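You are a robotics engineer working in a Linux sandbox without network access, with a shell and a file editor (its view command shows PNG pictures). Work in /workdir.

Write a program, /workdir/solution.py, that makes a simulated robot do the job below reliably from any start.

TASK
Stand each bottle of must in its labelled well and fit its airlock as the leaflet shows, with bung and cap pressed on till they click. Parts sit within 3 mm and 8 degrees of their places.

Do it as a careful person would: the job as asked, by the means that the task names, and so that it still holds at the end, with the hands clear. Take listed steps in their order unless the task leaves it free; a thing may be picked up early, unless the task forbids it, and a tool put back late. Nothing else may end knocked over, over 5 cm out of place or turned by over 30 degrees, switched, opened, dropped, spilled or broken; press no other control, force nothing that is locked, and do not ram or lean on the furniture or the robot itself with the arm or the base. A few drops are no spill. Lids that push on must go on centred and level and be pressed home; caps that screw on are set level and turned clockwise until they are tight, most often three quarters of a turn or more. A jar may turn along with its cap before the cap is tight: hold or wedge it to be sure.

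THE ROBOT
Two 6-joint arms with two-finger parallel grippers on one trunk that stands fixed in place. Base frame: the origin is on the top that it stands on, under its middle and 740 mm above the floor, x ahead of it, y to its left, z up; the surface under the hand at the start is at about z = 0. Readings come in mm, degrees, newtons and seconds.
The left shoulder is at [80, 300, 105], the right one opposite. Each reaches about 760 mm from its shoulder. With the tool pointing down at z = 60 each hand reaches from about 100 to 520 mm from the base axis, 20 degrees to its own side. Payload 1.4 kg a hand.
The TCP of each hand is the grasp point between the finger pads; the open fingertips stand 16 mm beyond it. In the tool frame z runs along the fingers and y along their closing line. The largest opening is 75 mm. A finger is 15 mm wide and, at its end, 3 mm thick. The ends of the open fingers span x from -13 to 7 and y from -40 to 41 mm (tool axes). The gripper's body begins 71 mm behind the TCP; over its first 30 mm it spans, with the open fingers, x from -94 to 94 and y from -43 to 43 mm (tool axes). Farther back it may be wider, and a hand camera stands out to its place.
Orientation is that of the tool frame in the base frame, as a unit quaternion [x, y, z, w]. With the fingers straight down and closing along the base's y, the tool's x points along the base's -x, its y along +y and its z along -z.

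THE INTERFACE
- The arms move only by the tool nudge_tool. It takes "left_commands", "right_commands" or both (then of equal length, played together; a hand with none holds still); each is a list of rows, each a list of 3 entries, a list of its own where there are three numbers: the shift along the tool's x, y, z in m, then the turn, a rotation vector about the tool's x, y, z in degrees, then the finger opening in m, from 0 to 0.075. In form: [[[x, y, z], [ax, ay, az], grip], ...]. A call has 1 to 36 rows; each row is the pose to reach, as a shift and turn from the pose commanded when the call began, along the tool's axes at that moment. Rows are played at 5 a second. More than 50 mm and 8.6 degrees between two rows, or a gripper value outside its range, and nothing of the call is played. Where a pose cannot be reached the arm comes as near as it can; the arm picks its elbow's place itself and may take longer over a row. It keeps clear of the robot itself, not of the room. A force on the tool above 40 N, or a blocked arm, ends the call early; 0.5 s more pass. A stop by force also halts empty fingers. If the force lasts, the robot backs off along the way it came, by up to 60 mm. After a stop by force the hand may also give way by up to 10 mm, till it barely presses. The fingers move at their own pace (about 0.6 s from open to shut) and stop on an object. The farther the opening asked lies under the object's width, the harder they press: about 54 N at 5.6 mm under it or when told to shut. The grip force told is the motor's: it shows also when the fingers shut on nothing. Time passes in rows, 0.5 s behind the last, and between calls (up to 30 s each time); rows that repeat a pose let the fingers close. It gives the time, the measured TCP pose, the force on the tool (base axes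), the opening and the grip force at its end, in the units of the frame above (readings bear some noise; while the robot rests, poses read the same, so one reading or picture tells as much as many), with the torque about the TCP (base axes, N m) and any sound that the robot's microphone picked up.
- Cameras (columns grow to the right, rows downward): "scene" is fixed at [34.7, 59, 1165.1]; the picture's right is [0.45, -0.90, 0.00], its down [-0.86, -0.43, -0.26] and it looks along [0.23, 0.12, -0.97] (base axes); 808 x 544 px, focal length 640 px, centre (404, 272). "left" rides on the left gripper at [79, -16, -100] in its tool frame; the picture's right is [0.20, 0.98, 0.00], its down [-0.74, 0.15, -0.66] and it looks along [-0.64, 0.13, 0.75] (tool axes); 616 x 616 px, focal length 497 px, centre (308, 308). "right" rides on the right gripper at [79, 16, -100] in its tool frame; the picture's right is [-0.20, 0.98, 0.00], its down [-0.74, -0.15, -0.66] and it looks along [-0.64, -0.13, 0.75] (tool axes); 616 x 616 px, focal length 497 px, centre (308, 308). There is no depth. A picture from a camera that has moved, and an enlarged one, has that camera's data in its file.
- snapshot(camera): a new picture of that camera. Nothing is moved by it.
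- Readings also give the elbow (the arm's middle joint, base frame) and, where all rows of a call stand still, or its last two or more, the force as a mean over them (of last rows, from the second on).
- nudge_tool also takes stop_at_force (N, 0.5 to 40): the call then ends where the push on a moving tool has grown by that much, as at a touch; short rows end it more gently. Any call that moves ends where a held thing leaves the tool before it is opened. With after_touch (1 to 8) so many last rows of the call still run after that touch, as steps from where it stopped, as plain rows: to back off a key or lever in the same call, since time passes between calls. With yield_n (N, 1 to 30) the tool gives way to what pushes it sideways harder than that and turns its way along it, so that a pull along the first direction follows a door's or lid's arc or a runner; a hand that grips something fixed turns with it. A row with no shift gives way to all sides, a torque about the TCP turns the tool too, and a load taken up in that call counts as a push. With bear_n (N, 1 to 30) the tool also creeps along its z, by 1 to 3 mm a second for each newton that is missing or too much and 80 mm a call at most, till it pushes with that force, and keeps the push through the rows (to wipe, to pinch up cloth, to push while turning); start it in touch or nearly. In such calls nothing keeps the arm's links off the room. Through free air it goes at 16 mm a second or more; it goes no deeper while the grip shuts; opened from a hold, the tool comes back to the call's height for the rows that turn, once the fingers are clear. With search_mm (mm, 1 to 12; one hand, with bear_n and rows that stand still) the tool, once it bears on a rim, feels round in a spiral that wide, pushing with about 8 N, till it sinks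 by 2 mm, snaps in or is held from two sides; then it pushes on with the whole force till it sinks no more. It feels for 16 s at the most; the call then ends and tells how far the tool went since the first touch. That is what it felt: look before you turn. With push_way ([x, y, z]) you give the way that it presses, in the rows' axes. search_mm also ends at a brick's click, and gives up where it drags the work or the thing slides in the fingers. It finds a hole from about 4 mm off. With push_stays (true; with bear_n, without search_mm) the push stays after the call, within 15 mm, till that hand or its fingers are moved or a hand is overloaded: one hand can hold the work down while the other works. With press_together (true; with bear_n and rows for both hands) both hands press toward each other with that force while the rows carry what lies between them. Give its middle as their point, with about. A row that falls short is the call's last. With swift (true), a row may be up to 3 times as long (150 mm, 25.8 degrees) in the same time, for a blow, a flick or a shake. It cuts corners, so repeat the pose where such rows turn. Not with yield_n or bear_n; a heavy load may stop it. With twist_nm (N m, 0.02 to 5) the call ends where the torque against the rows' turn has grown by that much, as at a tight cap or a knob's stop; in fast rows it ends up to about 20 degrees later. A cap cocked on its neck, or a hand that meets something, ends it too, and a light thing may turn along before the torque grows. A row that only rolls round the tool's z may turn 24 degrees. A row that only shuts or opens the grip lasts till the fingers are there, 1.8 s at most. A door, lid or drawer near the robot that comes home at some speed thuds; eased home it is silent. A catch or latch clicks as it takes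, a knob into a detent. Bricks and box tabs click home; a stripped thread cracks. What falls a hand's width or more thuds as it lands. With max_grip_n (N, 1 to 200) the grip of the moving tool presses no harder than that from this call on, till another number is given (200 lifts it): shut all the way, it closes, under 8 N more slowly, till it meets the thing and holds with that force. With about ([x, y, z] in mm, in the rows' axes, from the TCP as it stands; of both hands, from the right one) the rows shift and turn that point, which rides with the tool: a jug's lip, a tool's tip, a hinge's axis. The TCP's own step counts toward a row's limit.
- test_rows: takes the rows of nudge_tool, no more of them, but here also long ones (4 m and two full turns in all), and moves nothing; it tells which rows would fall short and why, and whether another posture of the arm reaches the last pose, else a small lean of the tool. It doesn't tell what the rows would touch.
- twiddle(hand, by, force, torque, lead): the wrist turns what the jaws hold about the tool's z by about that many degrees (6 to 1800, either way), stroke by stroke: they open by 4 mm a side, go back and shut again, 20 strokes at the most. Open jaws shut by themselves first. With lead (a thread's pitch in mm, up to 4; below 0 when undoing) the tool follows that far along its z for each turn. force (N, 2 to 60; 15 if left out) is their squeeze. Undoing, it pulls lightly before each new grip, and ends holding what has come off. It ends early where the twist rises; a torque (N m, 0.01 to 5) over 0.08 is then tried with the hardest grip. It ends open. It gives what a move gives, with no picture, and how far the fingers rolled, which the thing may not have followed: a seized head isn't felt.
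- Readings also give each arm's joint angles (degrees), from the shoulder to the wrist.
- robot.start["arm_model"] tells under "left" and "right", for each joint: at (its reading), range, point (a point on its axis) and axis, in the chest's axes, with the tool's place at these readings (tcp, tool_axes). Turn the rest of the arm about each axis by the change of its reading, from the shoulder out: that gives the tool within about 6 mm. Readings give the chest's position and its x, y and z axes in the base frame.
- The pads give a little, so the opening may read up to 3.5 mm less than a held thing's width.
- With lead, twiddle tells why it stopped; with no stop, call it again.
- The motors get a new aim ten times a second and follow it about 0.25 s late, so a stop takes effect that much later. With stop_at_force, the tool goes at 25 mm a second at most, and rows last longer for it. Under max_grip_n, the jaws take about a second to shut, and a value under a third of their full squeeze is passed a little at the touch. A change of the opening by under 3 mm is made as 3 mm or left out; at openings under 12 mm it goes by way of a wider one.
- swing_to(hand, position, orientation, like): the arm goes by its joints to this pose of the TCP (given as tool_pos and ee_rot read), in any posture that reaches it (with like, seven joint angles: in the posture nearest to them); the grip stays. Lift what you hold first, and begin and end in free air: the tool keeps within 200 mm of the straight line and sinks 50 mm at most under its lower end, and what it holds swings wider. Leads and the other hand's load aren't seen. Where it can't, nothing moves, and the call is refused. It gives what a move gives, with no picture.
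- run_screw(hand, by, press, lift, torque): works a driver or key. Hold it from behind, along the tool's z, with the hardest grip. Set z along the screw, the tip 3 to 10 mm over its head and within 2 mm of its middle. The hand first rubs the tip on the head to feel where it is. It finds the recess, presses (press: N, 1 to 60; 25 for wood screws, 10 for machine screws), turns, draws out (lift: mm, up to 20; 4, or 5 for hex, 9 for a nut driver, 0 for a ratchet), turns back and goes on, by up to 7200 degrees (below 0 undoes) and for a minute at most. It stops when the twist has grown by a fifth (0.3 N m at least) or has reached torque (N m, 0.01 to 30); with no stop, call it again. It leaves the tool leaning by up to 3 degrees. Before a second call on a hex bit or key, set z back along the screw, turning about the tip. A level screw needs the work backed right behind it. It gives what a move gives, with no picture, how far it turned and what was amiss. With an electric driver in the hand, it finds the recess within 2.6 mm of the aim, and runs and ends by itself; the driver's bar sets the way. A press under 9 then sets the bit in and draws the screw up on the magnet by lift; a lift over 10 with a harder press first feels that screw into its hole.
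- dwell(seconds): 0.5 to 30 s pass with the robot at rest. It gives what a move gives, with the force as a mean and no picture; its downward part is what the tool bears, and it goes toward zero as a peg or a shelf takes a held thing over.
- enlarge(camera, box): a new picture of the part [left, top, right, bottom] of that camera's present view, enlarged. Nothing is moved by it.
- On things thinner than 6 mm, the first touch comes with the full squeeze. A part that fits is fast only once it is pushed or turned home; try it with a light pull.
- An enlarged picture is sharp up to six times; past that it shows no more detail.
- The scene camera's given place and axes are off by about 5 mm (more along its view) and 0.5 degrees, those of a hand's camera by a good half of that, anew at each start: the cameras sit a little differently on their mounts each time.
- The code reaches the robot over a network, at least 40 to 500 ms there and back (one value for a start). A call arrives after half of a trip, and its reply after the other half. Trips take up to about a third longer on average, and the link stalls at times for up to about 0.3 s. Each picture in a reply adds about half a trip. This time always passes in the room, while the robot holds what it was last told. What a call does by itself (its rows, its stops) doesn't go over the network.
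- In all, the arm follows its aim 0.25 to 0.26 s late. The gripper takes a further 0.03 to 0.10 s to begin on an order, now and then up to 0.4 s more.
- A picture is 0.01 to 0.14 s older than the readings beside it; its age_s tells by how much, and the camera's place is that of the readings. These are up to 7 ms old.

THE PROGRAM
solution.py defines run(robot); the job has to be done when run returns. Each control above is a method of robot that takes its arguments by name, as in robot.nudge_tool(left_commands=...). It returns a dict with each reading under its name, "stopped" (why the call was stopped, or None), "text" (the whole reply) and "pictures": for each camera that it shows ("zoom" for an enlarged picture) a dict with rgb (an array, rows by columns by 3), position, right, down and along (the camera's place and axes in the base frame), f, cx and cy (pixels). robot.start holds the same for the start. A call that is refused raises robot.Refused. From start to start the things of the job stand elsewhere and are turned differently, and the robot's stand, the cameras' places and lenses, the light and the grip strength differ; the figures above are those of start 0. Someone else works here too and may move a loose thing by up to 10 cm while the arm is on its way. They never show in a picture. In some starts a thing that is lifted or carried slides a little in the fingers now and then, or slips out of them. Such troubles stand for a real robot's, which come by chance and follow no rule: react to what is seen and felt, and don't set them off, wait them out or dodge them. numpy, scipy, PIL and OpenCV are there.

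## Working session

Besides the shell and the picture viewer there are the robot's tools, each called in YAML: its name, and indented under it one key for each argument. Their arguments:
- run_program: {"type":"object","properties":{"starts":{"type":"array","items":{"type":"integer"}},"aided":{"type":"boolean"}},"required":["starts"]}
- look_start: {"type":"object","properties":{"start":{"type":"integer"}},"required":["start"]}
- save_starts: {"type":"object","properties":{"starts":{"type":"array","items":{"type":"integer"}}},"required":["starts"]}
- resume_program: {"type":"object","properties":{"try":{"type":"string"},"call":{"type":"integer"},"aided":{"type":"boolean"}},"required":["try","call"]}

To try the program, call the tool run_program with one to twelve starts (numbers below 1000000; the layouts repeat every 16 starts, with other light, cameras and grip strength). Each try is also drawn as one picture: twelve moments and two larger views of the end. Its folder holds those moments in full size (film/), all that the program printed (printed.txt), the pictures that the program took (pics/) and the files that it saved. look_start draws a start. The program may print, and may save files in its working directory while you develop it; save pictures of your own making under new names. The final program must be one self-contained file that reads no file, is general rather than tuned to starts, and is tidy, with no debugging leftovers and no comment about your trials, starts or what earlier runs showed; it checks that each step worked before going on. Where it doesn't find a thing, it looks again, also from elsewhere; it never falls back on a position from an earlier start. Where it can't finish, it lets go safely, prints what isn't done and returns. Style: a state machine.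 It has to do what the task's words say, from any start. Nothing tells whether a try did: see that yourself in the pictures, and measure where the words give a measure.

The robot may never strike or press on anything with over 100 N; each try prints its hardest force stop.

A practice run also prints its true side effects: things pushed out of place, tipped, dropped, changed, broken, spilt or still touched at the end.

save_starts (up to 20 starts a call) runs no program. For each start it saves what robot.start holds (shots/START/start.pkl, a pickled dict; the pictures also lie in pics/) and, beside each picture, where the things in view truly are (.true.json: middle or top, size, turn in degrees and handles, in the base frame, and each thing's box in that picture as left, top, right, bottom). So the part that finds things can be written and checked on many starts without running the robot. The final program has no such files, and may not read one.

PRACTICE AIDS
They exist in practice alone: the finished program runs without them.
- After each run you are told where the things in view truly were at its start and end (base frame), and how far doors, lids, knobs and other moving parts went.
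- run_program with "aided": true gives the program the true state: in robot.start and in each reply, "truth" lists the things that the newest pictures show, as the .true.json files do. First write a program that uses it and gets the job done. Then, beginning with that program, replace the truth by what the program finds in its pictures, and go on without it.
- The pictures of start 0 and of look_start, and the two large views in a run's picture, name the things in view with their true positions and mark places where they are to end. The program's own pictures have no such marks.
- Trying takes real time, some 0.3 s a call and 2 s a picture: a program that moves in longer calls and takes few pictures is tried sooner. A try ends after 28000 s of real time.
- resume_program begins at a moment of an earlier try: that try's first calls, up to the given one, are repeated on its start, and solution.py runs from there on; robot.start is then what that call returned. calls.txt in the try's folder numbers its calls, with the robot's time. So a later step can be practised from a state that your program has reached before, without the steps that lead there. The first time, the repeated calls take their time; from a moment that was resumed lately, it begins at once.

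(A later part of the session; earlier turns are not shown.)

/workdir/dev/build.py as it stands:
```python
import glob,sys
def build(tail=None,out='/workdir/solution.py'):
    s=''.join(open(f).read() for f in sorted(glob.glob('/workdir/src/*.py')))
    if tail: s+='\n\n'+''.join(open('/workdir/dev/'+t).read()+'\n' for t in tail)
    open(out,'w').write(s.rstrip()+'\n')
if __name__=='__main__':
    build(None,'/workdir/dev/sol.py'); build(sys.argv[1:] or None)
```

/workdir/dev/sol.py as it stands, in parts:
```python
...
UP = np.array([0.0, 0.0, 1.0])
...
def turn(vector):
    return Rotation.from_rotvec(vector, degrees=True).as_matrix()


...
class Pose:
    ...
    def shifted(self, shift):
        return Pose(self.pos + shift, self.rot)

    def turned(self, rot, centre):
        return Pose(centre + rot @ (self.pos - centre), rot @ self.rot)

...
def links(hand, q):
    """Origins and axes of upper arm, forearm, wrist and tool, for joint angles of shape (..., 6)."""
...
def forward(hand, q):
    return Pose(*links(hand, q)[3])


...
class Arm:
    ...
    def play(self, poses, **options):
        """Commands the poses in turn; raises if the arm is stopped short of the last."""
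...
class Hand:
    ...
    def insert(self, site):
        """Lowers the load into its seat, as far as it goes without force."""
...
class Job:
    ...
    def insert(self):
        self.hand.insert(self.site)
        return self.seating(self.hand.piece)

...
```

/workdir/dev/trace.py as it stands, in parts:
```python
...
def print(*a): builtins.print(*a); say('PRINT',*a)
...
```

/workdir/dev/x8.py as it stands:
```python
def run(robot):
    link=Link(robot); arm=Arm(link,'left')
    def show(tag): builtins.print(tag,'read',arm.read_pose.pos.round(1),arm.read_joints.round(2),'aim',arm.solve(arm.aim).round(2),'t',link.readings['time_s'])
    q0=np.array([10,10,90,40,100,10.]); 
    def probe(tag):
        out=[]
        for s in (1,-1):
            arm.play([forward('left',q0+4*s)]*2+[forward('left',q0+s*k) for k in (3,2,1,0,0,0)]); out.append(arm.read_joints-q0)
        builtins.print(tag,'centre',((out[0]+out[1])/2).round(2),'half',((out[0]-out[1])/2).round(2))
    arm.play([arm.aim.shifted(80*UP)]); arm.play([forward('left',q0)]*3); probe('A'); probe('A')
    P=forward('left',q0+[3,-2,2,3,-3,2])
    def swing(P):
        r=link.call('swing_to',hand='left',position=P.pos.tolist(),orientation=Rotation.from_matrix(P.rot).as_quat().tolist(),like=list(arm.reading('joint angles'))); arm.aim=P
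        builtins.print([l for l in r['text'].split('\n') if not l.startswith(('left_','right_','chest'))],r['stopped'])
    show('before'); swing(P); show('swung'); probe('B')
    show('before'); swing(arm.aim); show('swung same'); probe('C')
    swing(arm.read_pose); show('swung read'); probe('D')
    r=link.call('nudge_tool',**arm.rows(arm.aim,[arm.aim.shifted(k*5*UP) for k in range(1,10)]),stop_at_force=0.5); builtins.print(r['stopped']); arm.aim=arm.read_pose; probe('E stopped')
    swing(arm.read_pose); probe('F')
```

```bash
cd /workdir && cat src/40_shapes.py
```

```text
# ---------------------------------------------------------------------------------------------
# What the things look like
# ---------------------------------------------------------------------------------------------

# A colour is a list of boxes in (lightness, redness, yellowness): logarithms of ratios to the
# colour of the table, which cancels the light and the camera's cast.
COLOURS = {
    "red": [((-1.6, 1.0), (0.28, 2.0), (-0.35, 0.45))],
    "scarlet": [((-0.3, 1.0), (0.25, 2.0), (-0.35, -0.01))],
    "orange": [((-0.4, 1.0), (0.28, 0.85), (0.01, 0.35))],
    "blue": [((-1.2, 1.0), (-1.2, -0.38), (-0.9, -0.32))],
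    "white": [((0.08, 1.5), (-0.32, -0.075), (-0.3, -0.04))],
    "grey": [((-0.8, 1.5), (-0.32, -0.075), (-0.3, -0.04))],
    "wood": [((0.15, 0.95), (-0.07, 0.08), (0.085, 0.26)), ((0.42, 0.95), (-0.14, 0.0), (0.06, 0.26))],
    "plum": [((-1.5, -0.4), (0.08, 0.6), (-0.5, -0.02))],
    "grape": [((-1.3, 0.1), (-0.5, -0.09), (0.15, 1.3))],
    "quince": [((-1.2, 0.1), (-0.03, 0.22), (0.28, 1.6))],
    "plum foam": [((-0.45, 0.8), (-0.2, -0.05), (-0.13, 0.035))],
    "grape foam": [((-0.5, 0.9), (-0.4, -0.15), (-0.01, 0.4))],
    "quince foam": [((-0.4, 0.9), (-0.16, -0.03), (0.04, 0.4))],
    "table": [((-0.5, 0.35), (-0.06, 0.06), (-0.07, 0.075))],
}
DOTS = {"plum": ((0.15, 2.0), (-2.0, 0.08)), "grape": ((-2.0, -0.07), (0.2, 3.0)), "quince": ((0.07, 0.7), (0.35, 3.0))}
SOFTNESS = np.array([0.2, 0.04, 0.04])


def arc(radius, z, first=-165, last=165, count=12):
    """Points on a level circle; the angle 0 lies along x."""
    angles = np.radians(np.linspace(first, last, count))
    return np.stack([radius * np.cos(angles), radius * np.sin(angles), np.full(count, float(z))], -1)


def rim(radius, low, high, margin):
    """Points just outside (or inside) the silhouette of an upright cylinder that is seen from -x."""
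    r = radius + margin
    return np.vstack([arc(r, high + margin / 2, -90, 90, 9), arc(r, low - margin / 2, 90, 270, 9),
                      arc(r, (low + high) / 2, -90, 90, 2)])


def lattice(xs, ys, zs):
    return np.array(list(itertools.product(xs, ys, zs)), float)


class Lathe:
    """A turned solid about z. Its profile (radius, z) runs from the axis at the foot to that at the top."""

    def __init__(self, profile):
        self.profile = np.array(profile, float)
        steps = np.diff(self.profile, axis=0)
        self.lengths = norm(steps)
        self.facing = unit(np.stack([steps[:, 1], -steps[:, 0]], -1))
        self.radius, self.top = self.profile.max(0)
        self.pivot = self.top / 2
        section = np.zeros((int(self.top * 10) + 5, int(self.radius * 10) + 5), np.uint8)
        cv2.fillPoly(section, [np.round(self.profile * 10 + [0, 2]).astype(np.int32)], 1)
        self.section = cv2.erode(section, np.ones((3, 3), np.uint8)) > 0

    def blocks(self, points, ways):
        """Whether the rays from these points run into the solid."""
        reach = np.arange(0.5, 2.6 * self.radius, max(0.5, self.radius / 30))
        spots = points[:, None] + ways[:, None] * reach[:, None]
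        rows = np.clip(np.round(spots[..., 2] * 10 + 2).astype(int), 0, self.section.shape[0] - 1)
        columns = np.minimum(np.round(norm(spots[..., :2]) * 10).astype(int), self.section.shape[1] - 1)
        return self.section[rows, columns].any(1)

    def outline(self, eye, step):
        """Points and tangents of the edges that show from eye: limbs, rims and creases."""
        off, side = max(norm(eye[:2]), 1e-6), heading(eye)
        parts = []
        for k, ((r, z), (out, up)) in enumerate(zip(self.profile, self.facing)):
            if k and r > 0.5:
                angles = np.linspace(-180, 180, max(8, int(6.3 * r / step)), endpoint=False)
                both = self.facing[k - 1:k + 1]
                seen = both[:, :1] * (off * np.cos(np.radians(angles)) - r) + both[:, 1:] * (eye[2] - z) > 0
                bend = np.linalg.det(both)
                shown = ((seen[0] ^ seen[1]) & (bend > 0)) | (seen.all(0) & (abs(bend) > 0.45))
                normal = unit(both.sum(0))
                local = np.array([[r, 0, z], [0, 1, 0], [normal[0], 0, normal[1]]])
                parts.append(local @ about(2, angles[shown] + side).swapaxes(1, 2))
            if out > 0.05 and self.lengths[k] > 1.5 and abs(r - up * (eye[2] - z) / out) < off:
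                angle = np.degrees(np.arccos((r - up * (eye[2] - z) / out) / off))
                count = max(1, int(self.lengths[k] / step))
                local = np.tile([[r, 0, z], [-up, 0, out], [out, 0, up]], (count, 1, 1))
                local[:, 0] += local[:, 1] * self.lengths[k] * (np.arange(count)[:, None] + 0.5) / count
                parts += [local @ about(2, side + sign * angle).T for sign in (1, -1)]
        points, tangents, normals = np.concatenate(parts).swapaxes(0, 1)
        free = ~self.blocks(points + 0.1 * normals, unit(eye - points))
        return points[free], tangents[free]

    def hulls(self):
        """Convex clouds of points that together make up the silhouette."""
        return [np.vstack([arc(r0, z0, count=16), arc(r1, z1, count=16)])
                for (r0, z0), (r1, z1) in zip(self.profile, self.profile[1:]) if z1 > z0]


class Clear:
    """Turned solids that show through one another."""

    def __init__(self, *solids):
        self.solids = solids
        self.radius, self.top = solids[0].radius, solids[0].top
        self.pivot = 0.75 * self.top
        self.hulls = solids[0].hulls

    def outline(self, eye, step):
        return [np.vstack(part) for part in zip(*(solid.outline(eye, step) for solid in self.solids))]


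class Squeezed:
    """A turned solid that is pressed to a share of its width along y."""

    def __init__(self, solid, share):
        self.solid, self.scale = solid, np.array([1.0, share, 1.0])
        self.radius, self.top, self.pivot = solid.radius, solid.top, solid.pivot

    def outline(self, eye, step):
        return [part * self.scale for part in self.solid.outline(eye / self.scale, step)]

    def hulls(self):
        return [cloud * self.scale for cloud in self.solid.hulls()]


class Portion:
    """The edges of a turned solid that lie above a height and outside a radius."""

    def __init__(self, solid, above=0.0, outside=0.0):
        self.solid, self.above, self.outside = solid, above, outside
        self.radius, self.top, self.pivot = solid.radius, solid.top, (above + solid.top) / 2
        self.hulls = solid.hulls

    def outline(self, eye, step):
        points, tangents = self.solid.outline(eye, step)
        kept = (points[:, 2] >= self.above) & (norm(points[:, :2]) >= self.outside)
        return points[kept], tangents[kept]


class Block:
    """A box on the table, long along x, with round wells in its top."""

    def __init__(self, size, wells=(), well_radius=0.0):
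        self.size, self.wells, self.well_radius = np.array(size, float), wells, well_radius
        self.radius, self.top = norm(self.size[:2]) / 2, self.size[2]
        self.pivot = self.top

    def outline(self, eye, step):
        half, middle = self.size / 2, self.top / 2 * UP
        points, tangents = [], []
        for along, first, second in np.eye(3)[[[0, 1, 2], [1, 2, 0], [2, 0, 1]]]:
            for a, b in itertools.product((first, -first), (second, -second)):
                centre = middle + (a + b) * half
                if max(a @ (eye - centre), b @ (eye - centre)) > 0 and (a + b)[2] >= 0:
                    spread = np.arange(step - along @ half, along @ half, 2 * step)
                    points.append(centre + spread[:, None] * along)
                    tangents.append(np.tile(along, (len(spread), 1)))
        for x in self.wells:
            circle = arc(1.0, 0.0, -177, 177, int(6.3 * self.well_radius / step))
            points.append(circle * self.well_radius + [x, 0, self.top])
            tangents.append(np.cross(UP, circle))
        return np.vstack(points), np.vstack(tangents)

    def hulls(self):
        x, y = self.size[:2] / 2
        return [lattice((-x, x), (-y, y), (0, self.top))]


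BUNG = Lathe([(0, 0), (11.2, 0), (11.6, 16), (16, 16), (16, 27), (15, 28), (6.5, 28), (5, 26.5), (5, 8), (0, 8)])
CUP = Lathe([(0, 0), (4.6, 0), (4.6, 20.5), (17.2, 20.5), (17.2, 54.9), (16.2, 55.9), (14, 55.9), (14, 24),
             (4.6, 24), (4.6, 62.8), (3.4, 64), (0, 64)])
BELL = Lathe([(0, 0), (9.5, 0), (9.5, 31.6), (8, 33.1), (0, 33.1)])
CAP = Lathe([(0, 0), (20.6, 0), (20.6, 22.5), (19.1, 24), (0, 24)])
BOTTLE = Clear(Lathe([(0, 0), (28, 0), (30, 3), (30, 86), (28.4, 95), (23.4, 103), (18.4, 113), (15.5, 121),
                      (15.5, 133.5), (16.55, 133.5), (16.55, 142), (13.3, 142), (13.3, 100), (0, 100)]),
               Lathe([(0, 4), (27.4, 4), (27.4, 88.3), (25.55, 92.3), (25.35, 92.3), (24.35, 97.5), (0, 97.5)]))
WELLS, WELL_FLOOR = (-96.0, 0.0, 96.0), 10.0
HOLDER = Block((288, 96, 38), WELLS, 32.5)
RACK = Block((202, 52, 8))
EASEL = Block((420, 193, 265))
FLAVOURS = ("plum", "grape", "quince")


def easel_face(across, up):
    """Points on the leaflet, which leans back; up runs from 0 at its foot to 1 at its top."""
    return np.array([[x, -96.5 + 150 * u, 265 * u] for x in across for u in up])


def label(well, side):
    """Points on the dot and on the paper of a well's label, if it is on the holder's side y = side * 48."""
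    dot = lattice(28.5 + np.array([-3, 0, 3]), [48], (15.5, 18.5, 21.5))
    return [points * [side, side, 1] + [well, 0, 0] for points in (dot, lattice(range(-34, 20, 6), [48], (8.5, 28.5)))]


def bottle_probes(flavour):
    return [(arc(18, 96.5, -110, 110, 10), f"{flavour} foam", 0.5),
            (np.vstack([arc(25, z, 115, 245, 5) for z in (12, 24, 72, 84)]), flavour, 0.5),
            (rim(30, 0, 90, 5), f"{flavour} foam", -0.5), (rim(30, 0, 90, 5), flavour, -0.5)]


@dataclass(frozen=True, eq=False)
class Kind:
    """Probes are (points, colour, weight). Those of a round thing are given as seen from -x."""
    name: str
    shape: object
    count: int
    probes: list
    yaws: tuple = ()
    rest: Pose = field(default_factory=lambda: Pose(np.zeros(3)))


KINDS = {kind.name: kind for kind in [
    Kind("leaflet", EASEL, 1,
         [(easel_face(range(-195, 196, 39), (0.04, 0.25, 0.5, 0.75, 0.96)), "white", 1.0),
          (np.vstack([easel_face(range(-195, 196, 26), (-0.05, 1.05)),
                      easel_face((-224, 224), np.linspace(0, 1, 10))]), "white", -1.0)], tuple(range(-120, -59, 4))),
    Kind("holder", HOLDER, 1,
         [(np.vstack([lattice(range(-135, 136, 30), (-41, 41), [38]), lattice((-137, -48, 48, 137), (-20, 0, 20), [38])]),
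           "wood", 1.0),
          (np.vstack([lattice(range(-135, 136, 30), (-56, 56), [38]), lattice((-152, 152), range(-40, 41, 20), [38])]),
           "wood", -1.0)], tuple(range(0, 180, 4))),
    Kind("rack", RACK, 1,
         [(lattice(range(-95, 96, 19), (-19, 19), [8]), "wood", 1.0),
          (np.vstack([lattice(range(-95, 96, 19), (-35, 35), [8]), lattice((-110, 110), range(-20, 21, 10), [8])]),
           "wood", -1.0)], tuple(range(0, 180, 6))),
    *[Kind(flavour, BOTTLE, 1, bottle_probes(flavour)) for flavour in FLAVOURS],
    Kind("bung", BUNG, 3, [(arc(11, 28), "orange", 0.6), (rim(16, 16, 28, -3), "red", 0.4),
                           (rim(16, 6, 28, 3), "red", -1.0)]),
    Kind("cup", CUP, 3, [(arc(15.4, 55.9, count=16), "white", 0.6), (rim(17.2, 20.5, 55.9, -3), "grey", 0.4),
                         (arc(10, 55.9), "white", -0.3), (rim(17.2, 20.5, 55.9, 3.5), "grey", -1.0)]),
    Kind("bell", BELL, 3, [(rim(9.5, 0, 33, -3), "blue", 1.0), (rim(9.5, 0, 33, 3), "blue", -1.0)]),
    Kind("cap", CAP, 3, [(np.vstack([arc(6, 24, count=4), arc(15, 24)]), "scarlet", 0.6),
                         (rim(20.6, 0, 24, -3), "red", 0.4), (rim(20.6, 0, 24, 3), "red", -1.0)]),
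]}
LYING = {kind.name: kind for kind in [
    Kind("cup", CUP, 3,
         [(lattice((-7, 0, 7, 14, 20), (-8, 0, 8), [28]), "white", 0.75),
          (lattice((-29, -25, -21), [0], [17.2]), "grey", 0.25),
          (np.vstack([lattice((-7, 6, 19), (-24, 24), [17.2]), lattice((-28, 36), (-12, 12), [17.2]),
                      lattice([41], [0], [17.2])]), "grey", -1.6)],
         tuple(range(0, 360, 10)), Pose(np.array([-32.0, 0.0, 17.2]), about(1, 90.0))),
]}
PART_KINDS = [KINDS[name] for name in ("bung", "cup", "bell", "cap")] + list(LYING.values())
```

```bash
cd /workdir && export OMP_NUM_THREADS=1 OPENBLAS_NUM_THREADS=1 && python3 - <<'E'
s=open('dev/x8.py').read()
s=s.replace("arm.play([arm.aim.shifted(80*UP)]);","start,pitch=arm.pose,links('left',arm.joints)[2][1][:,1]; arm.play([start.shifted(20*UP)]+[start.turned(turn(-45*pitch),start.pos).shifted(170*UP)]*4);")
open('dev/x8.py','w').write(s)
E
python3 dev/build.py x8.py; tail -25 solution.py; python3 - <<'E'
import sys; sys.path.insert(0,'dev')
from sol import *
q0=np.array([10,10,90,40,100,10.]); print(forward('left',q0).pos, forward('left',q0).axis)
E
grep -n "^import builtins" solution.py
```

```text
def run(robot):
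    Job(robot).run()


def run(robot):
    link=Link(robot); arm=Arm(link,'left')
    def show(tag): builtins.print(tag,'read',arm.read_pose.pos.round(1),arm.read_joints.round(2),'aim',arm.solve(arm.aim).round(2),'t',link.readings['time_s'])
    q0=np.array([10,10,90,40,100,10.]); 
    def probe(tag):
        out=[]
        for s in (1,-1):
            arm.play([forward('left',q0+4*s)]*2+[forward('left',q0+s*k) for k in (3,2,1,0,0,0)]); out.append(arm.read_joints-q0)
        builtins.print(tag,'centre',((out[0]+out[1])/2).round(2),'half',((out[0]-out[1])/2).round(2))
    start,pitch=arm.pose,links('left',arm.joints)[2][1][:,1]; arm.play([start.shifted(20*UP)]+[start.turned(turn(-45*pitch),start.pos).shifted(170*UP)]*4); arm.play([forward('left',q0)]*3); probe('A'); probe('A')
    P=forward('left',q0+[3,-2,2,3,-3,2])
    def swing(P):
        r=link.call('swing_to',hand='left',position=P.pos.tolist(),orientation=Rotation.from_matrix(P.rot).as_quat().tolist(),like=list(arm.reading('joint angles'))); arm.aim=P
        builtins.print([l for l in r['text'].split('\n') if not l.startswith(('left_','right_','chest'))],r['stopped'])
    show('before'); swing(P); show('swung'); probe('B')
    show('before'); swing(arm.aim); show('swung same'); probe('C')
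    swing(arm.read_pose); show('swung read'); probe('D')
    r=link.call('nudge_tool',**arm.rows(arm.aim,[arm.aim.shifted(k*5*UP) for k in range(1,10)]),stop_at_force=0.5); builtins.print(r['stopped']); arm.aim=arm.read_pose; probe('E stopped')
    swing(arm.read_pose); probe('F')
[495.08786463 244.94729486 170.51831712] [ 0.65355888  0.06108692 -0.75440651]
```

```bash
cd /workdir && python3 dev/build.py devlog.py x8.py; grep -n "builtins" solution.py | head -3
```

```text
2717:import sys, pickle, builtins, time as _time
2721:def say(*a): builtins.print('[%d]'%_N[0],*a,file=_out,flush=True)
2745:    def show(tag): builtins.print(tag,'read',arm.read_pose.pos.round(1),arm.read_joints.round(2),'aim',arm.solve(arm.aim).round(2),'t',link.readings['time_s'])
```

run_program:
  starts: [0]

```text
start 0: the program ran to its end; ended at 46 s after 21 calls; force stops 0; side effects: none; picture: runs/040_start0/film.png
truly, at the start (base frame, mm): bottle holder middle [294.0, 241.0, 19.0], turned 76.0 degrees; plum must bottle middle [368.0, -8.0, 71.0], turned -62.0 degrees; airlock cup middle [169.0, -84.0, 32.0], turned 111.0 degrees; airlock bell middle [215.0, 55.0, 17.0], turned 24.0 degrees; grape must bottle middle [486.0, 436.0, 71.0], turned 124.0 degrees; airlock cup middle [323.0, -251.0, 32.0], turned 118.0 degrees; airlock bell middle [392.0, -212.0, 17.0], turned 153.0 degrees; quince must bottle middle [308.0, 494.0, 71.0], turned -150.0 degrees; airlock cup middle [540.0, -229.0, 17.0], turned -141.0 degrees; airlock bell middle [524.0, -177.0, 17.0], turned 77.0 degrees; rubber bung middle [470.0, 218.0, 14.0], turned 75.0 degrees; airlock cap middle [261.0, -76.0, 12.0], turned -95.0 degrees; rubber bung middle [155.0, 445.0, 14.0],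 turned 136.0 degrees; airlock cap middle [599.0, -41.0, 12.0], turned -127.0 degrees; rubber bung middle [408.0, 464.0, 14.0], turned -148.0 degrees; airlock holder middle [451.0, -237.0, 15.0], turned -92.0 degrees
truly, at the end (base frame, mm): bottle holder middle [294.0, 241.0, 19.0], turned 76.0 degrees; plum must bottle middle [368.0, -8.0, 71.0], turned -62.0 degrees; airlock cup middle [169.0, -84.0, 32.0], turned 111.0 degrees; airlock bell middle [215.0, 55.0, 17.0], turned 24.0 degrees; grape must bottle middle [486.0, 436.0, 71.0], turned 124.0 degrees; airlock cup middle [323.0, -251.0, 32.0], turned 118.0 degrees; airlock bell middle [392.0, -212.0, 17.0], turned 153.0 degrees; quince must bottle middle [308.0, 494.0, 71.0], turned -150.0 degrees; airlock cup middle [540.0, -229.0, 17.0], turned -141.0 degrees; airlock bell middle [524.0, -177.0, 17.0], turned 77.0 degrees; rubber bung middle [470.0, 218.0, 14.0], turned 75.0 degrees; airlock cap middle [261.0, -76.0, 12.0], turned -95.0 degrees; airlock cap middle [599.0, -41.0, 12.0], turned -127.0 degrees; rubber bung middle [408.0, 464.0, 14.0], turned -148.0 degrees; airlock holder middle [451.0, -237.0, 15.0], turned -92.0 degrees; leaflet middle [669.0, 233.0, 133.0], turned -94.0 degrees
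A centre [ 0.01  0.25 -0.16  0.06  0.01  0.18] half [0.47 1.25 0.58 0.99 0.73 0.57]
A centre [-0.01 -0.09  0.43 -0.2   0.05 -0.04] half [0.33 0.99 0.81 1.11 0.54 0.57]
before read [499.8 245.8 183.6] [ 9.66  8.92 89.63 38.69 99.51  9.39] aim [ 10.  10.  90.  40. 100.  10.] t 15.0
['time_s: 16.0'] None
swung read [481.  220.6 167. ] [12.66  8.86 91.36 41.21 97.96 10.85] aim [13.  8. 92. 43. 97. 12.] t 16.0
B centre [0.12 0.08 0.19 0.04 0.21 0.05] half [0.45 1.06 0.85 1.05 0.72 0.64]
before read [499.8 245.7 184.1] [ 9.67  9.03 89.34 38.99 99.5   9.41] aim [ 10.  10.  90.  40. 100.  10.] t 21.2
['time_s: 22.2'] None
swung same read [499.7 245.7 183.8] [ 9.62  8.98 89.47 38.89 99.36  9.41] aim [ 10.  10.  90.  40. 100.  10.] t 22.2
C centre [-0.    0.13  0.14 -0.06  0.05  0.16] half [0.34 1.07 0.73 1.05 0.59 0.5 ]
['time_s: 28.3'] None
swung read read [500.2 245.9 184.1] [ 9.54  8.99 89.44 38.79 99.3   9.6 ] aim [ 9.65  9.06 89.41 38.88 99.47  9.65] t 28.3
D centre [ 0.05  0.04  0.26 -0.01  0.09  0.08] half [0.32 0.93 0.99 0.87 0.57 0.61]
stopped in row 3 (left hand): the force on the tool changed by as much as was asked; the commanded pose now lies on the row's line, as far along as the tool got
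E stopped centre [ 0.07  0.09  0.28 -0.85 -0.11  0.11] half [0.48 1.   0.83 1.12 0.65 0.73]
['time_s: 40.9'] None
F centre [ 0.06 -0.01  0.36 -0.12  0.16 -0.06] half [0.54 1.06 0.83 1.02 0.85 0.86]
```

```bash
cd /workdir && cat dev/ed.py; cat dev/t44.py; cat dev/rs.py; cat dev/t34.py; grep -h "PRINT" runs/038_start*/dev.txt | cut -c1-170 | awk '{k=$0; sub(/^\[[0-9]+\] /,"",k); if(k!=p) print; p=k}' | head -60
```

```text
def sub(path,old,new,count=1):
    path='/workdir/'+path; s=open(path).read(); assert old in s,(path,old); open(path,'w').write(s.replace(old,new,count))
def cut(path,start,end,new):
    path='/workdir/'+path; s=open(path).read(); a=s.index(start); b=s.index(end,a+1) if end else len(s); open(path,'w').write(s[:a]+new+s[b:])
from rs import *
for n in (296,297,298):
    job,L=job_at('038_start56',n); print(nearest(job,'right'), job.hands['left'].parking, job.hands['left'].arm.zero, job.hands['right'].arm.zero)
job,L=job_at('038_start63',642); h=job.hands['right']; room=job.planner.room('right')
print(h.arm.joints,h.arm.pose.pos,h.parking,room.gap(h.arm.joints,h.balls()),room.gap(h.parking,h.balls()),h.arm.wrist_room(h.arm.joints),job.hands['left'].arm.joints)
c,r=body_balls('right',h.arm.joints,h.balls()); d=room.distances(c)-r
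for i in np.argsort(d)[:8]: print(i,c[i],r[i],d[i])
print(nearest(job,'right'))
print(route(room,h.arm.joints,h.parking,h.balls()))
# a Job rebuilt offline from a try's saved state and readings
from off import *
from types import SimpleNamespace as NS
src=open('/workdir/dev/trace.py').read()
exec(src[src.index('def _enc'):src.index('def snap')]+src[src.index('def restore'):src.index('def dump_views')])
ST=pickle.load(open('/workdir/shots/0/start.pkl','rb'))
def job_at(run,n):
    L=Log(run); robot=NS(start=ST,Refused=KeyError,snapshot=lambda camera:ST)
    job=Job(robot); f=max(f for f in glob.glob(L.dir+'/state/*.pkl') if int(f[-8:-4])<=n)
    restore(job,f); job.link.readings=L.readings(n); return job,L
def nearest(job,h):
    a=job.hands[h].body(1); b=job.hands[OTHER[h]].body(1); d=norm(a[:,None,:3]-b[:,:3])-a[:,None,3]-b[:,3]
    i,j=np.unravel_index(d.argmin(),d.shape); return d.min(),i,len(a),a[i],j,b[j]
# offline: does the planner get through every layout with large joint zeros?
from fake import *
import sys
rng=np.random.default_rng(int(sys.argv[1]))
for k in map(int,sys.argv[2:]):
    H=hands(); W=world(k); P=Planner(W,H); out=[]; t0=time.time()
    for h in H.values(): h.arm.zero[:]=rng.choice([-1,1],6)*np.array([.6,.6,.6,5,4,5])*rng.uniform(.5,1.3,6)
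    n=0
    while min(W.built.values())<5 and n<25:
        n+=1; step=min(W.built.values())
        m=P.choose([f for f in FLAVOURS if W.built[f]==step],step)
        if m is None: out.append('STUCK %s'%W.built); break
        W.others.remove(m.thing)
        if m.flavour: W.built[m.flavour]+=1
        else: W.others.append(Thing(m.thing.name,m.goal))
        out.append('%s%s%d:%.0f%s'%(m.thing.name[:2],m.pick.hand[0].upper(),m.pick.tilt,m.cost,'' if m.flavour else '*'))
    print(k,*[h.arm.zero[3:].round() for h in H.values()],*out,'%.0fs'%(time.time()-t0),flush=True)
[568] PRINT Setback in fetch: the cup is not to be seen where it should be
[685] PRINT Setback in insert: the cup has not gone in
[899] PRINT Setback in insert: the bell has not gone in
[914] PRINT Setback in carry: the cup below is not to be seen where it should be
[1005] PRINT Setback in insert: the bell has not gone in
[1020] PRINT Setback in carry: the cup below is not to be seen where it should be
[1114] PRINT Not done: the plum must lacks: cap; the grape must lacks: bell, cap; the quince must lacks: bell, cap
[895] PRINT All three airlocks are fitted.
[592] PRINT Setback in fetch: the cup is not to be seen where it should be
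[1082] PRINT Setback in insert: the cap stays on the rim
[1165] PRINT All three airlocks are fitted.
[134] PRINT Setback in carry: no free way for the right arm
[297] PRINT Setback in fetch: the right arm was stopped: out of reach
[298] PRINT Setback in lift_clear: the right arm was stopped: out of reach
[323] PRINT Setback in give_up: the right arm was stopped: out of reach
[323] PRINT Not done: the plum must lacks: bung, cup, bell, cap; the grape must lacks: bung, cup, bell, cap; the quince must lacks: bung, cup, bell, cap
[177] PRINT Setback in fetch: the right arm was stopped: stopped in row 10 (right hand): the arm was blocked; the commanded pose is now the measured one
[196] PRINT Setback in insert: the right hand does not get where it is sent
[632] PRINT Setback in fetch: the right hand does not get where it is sent
[917] PRINT Not done: the plum must lacks: cup, bell, cap; the grape must lacks: bell, cap; the quince must lacks: bell, cap
[642] PRINT Setback in fetch: no free way for the right arm
[644] PRINT Setback in back_off: no free way for the right arm
[687] PRINT Not done: the plum must lacks: bell, cap; the grape must lacks: bell, cap; the quince must lacks: bell, cap
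```

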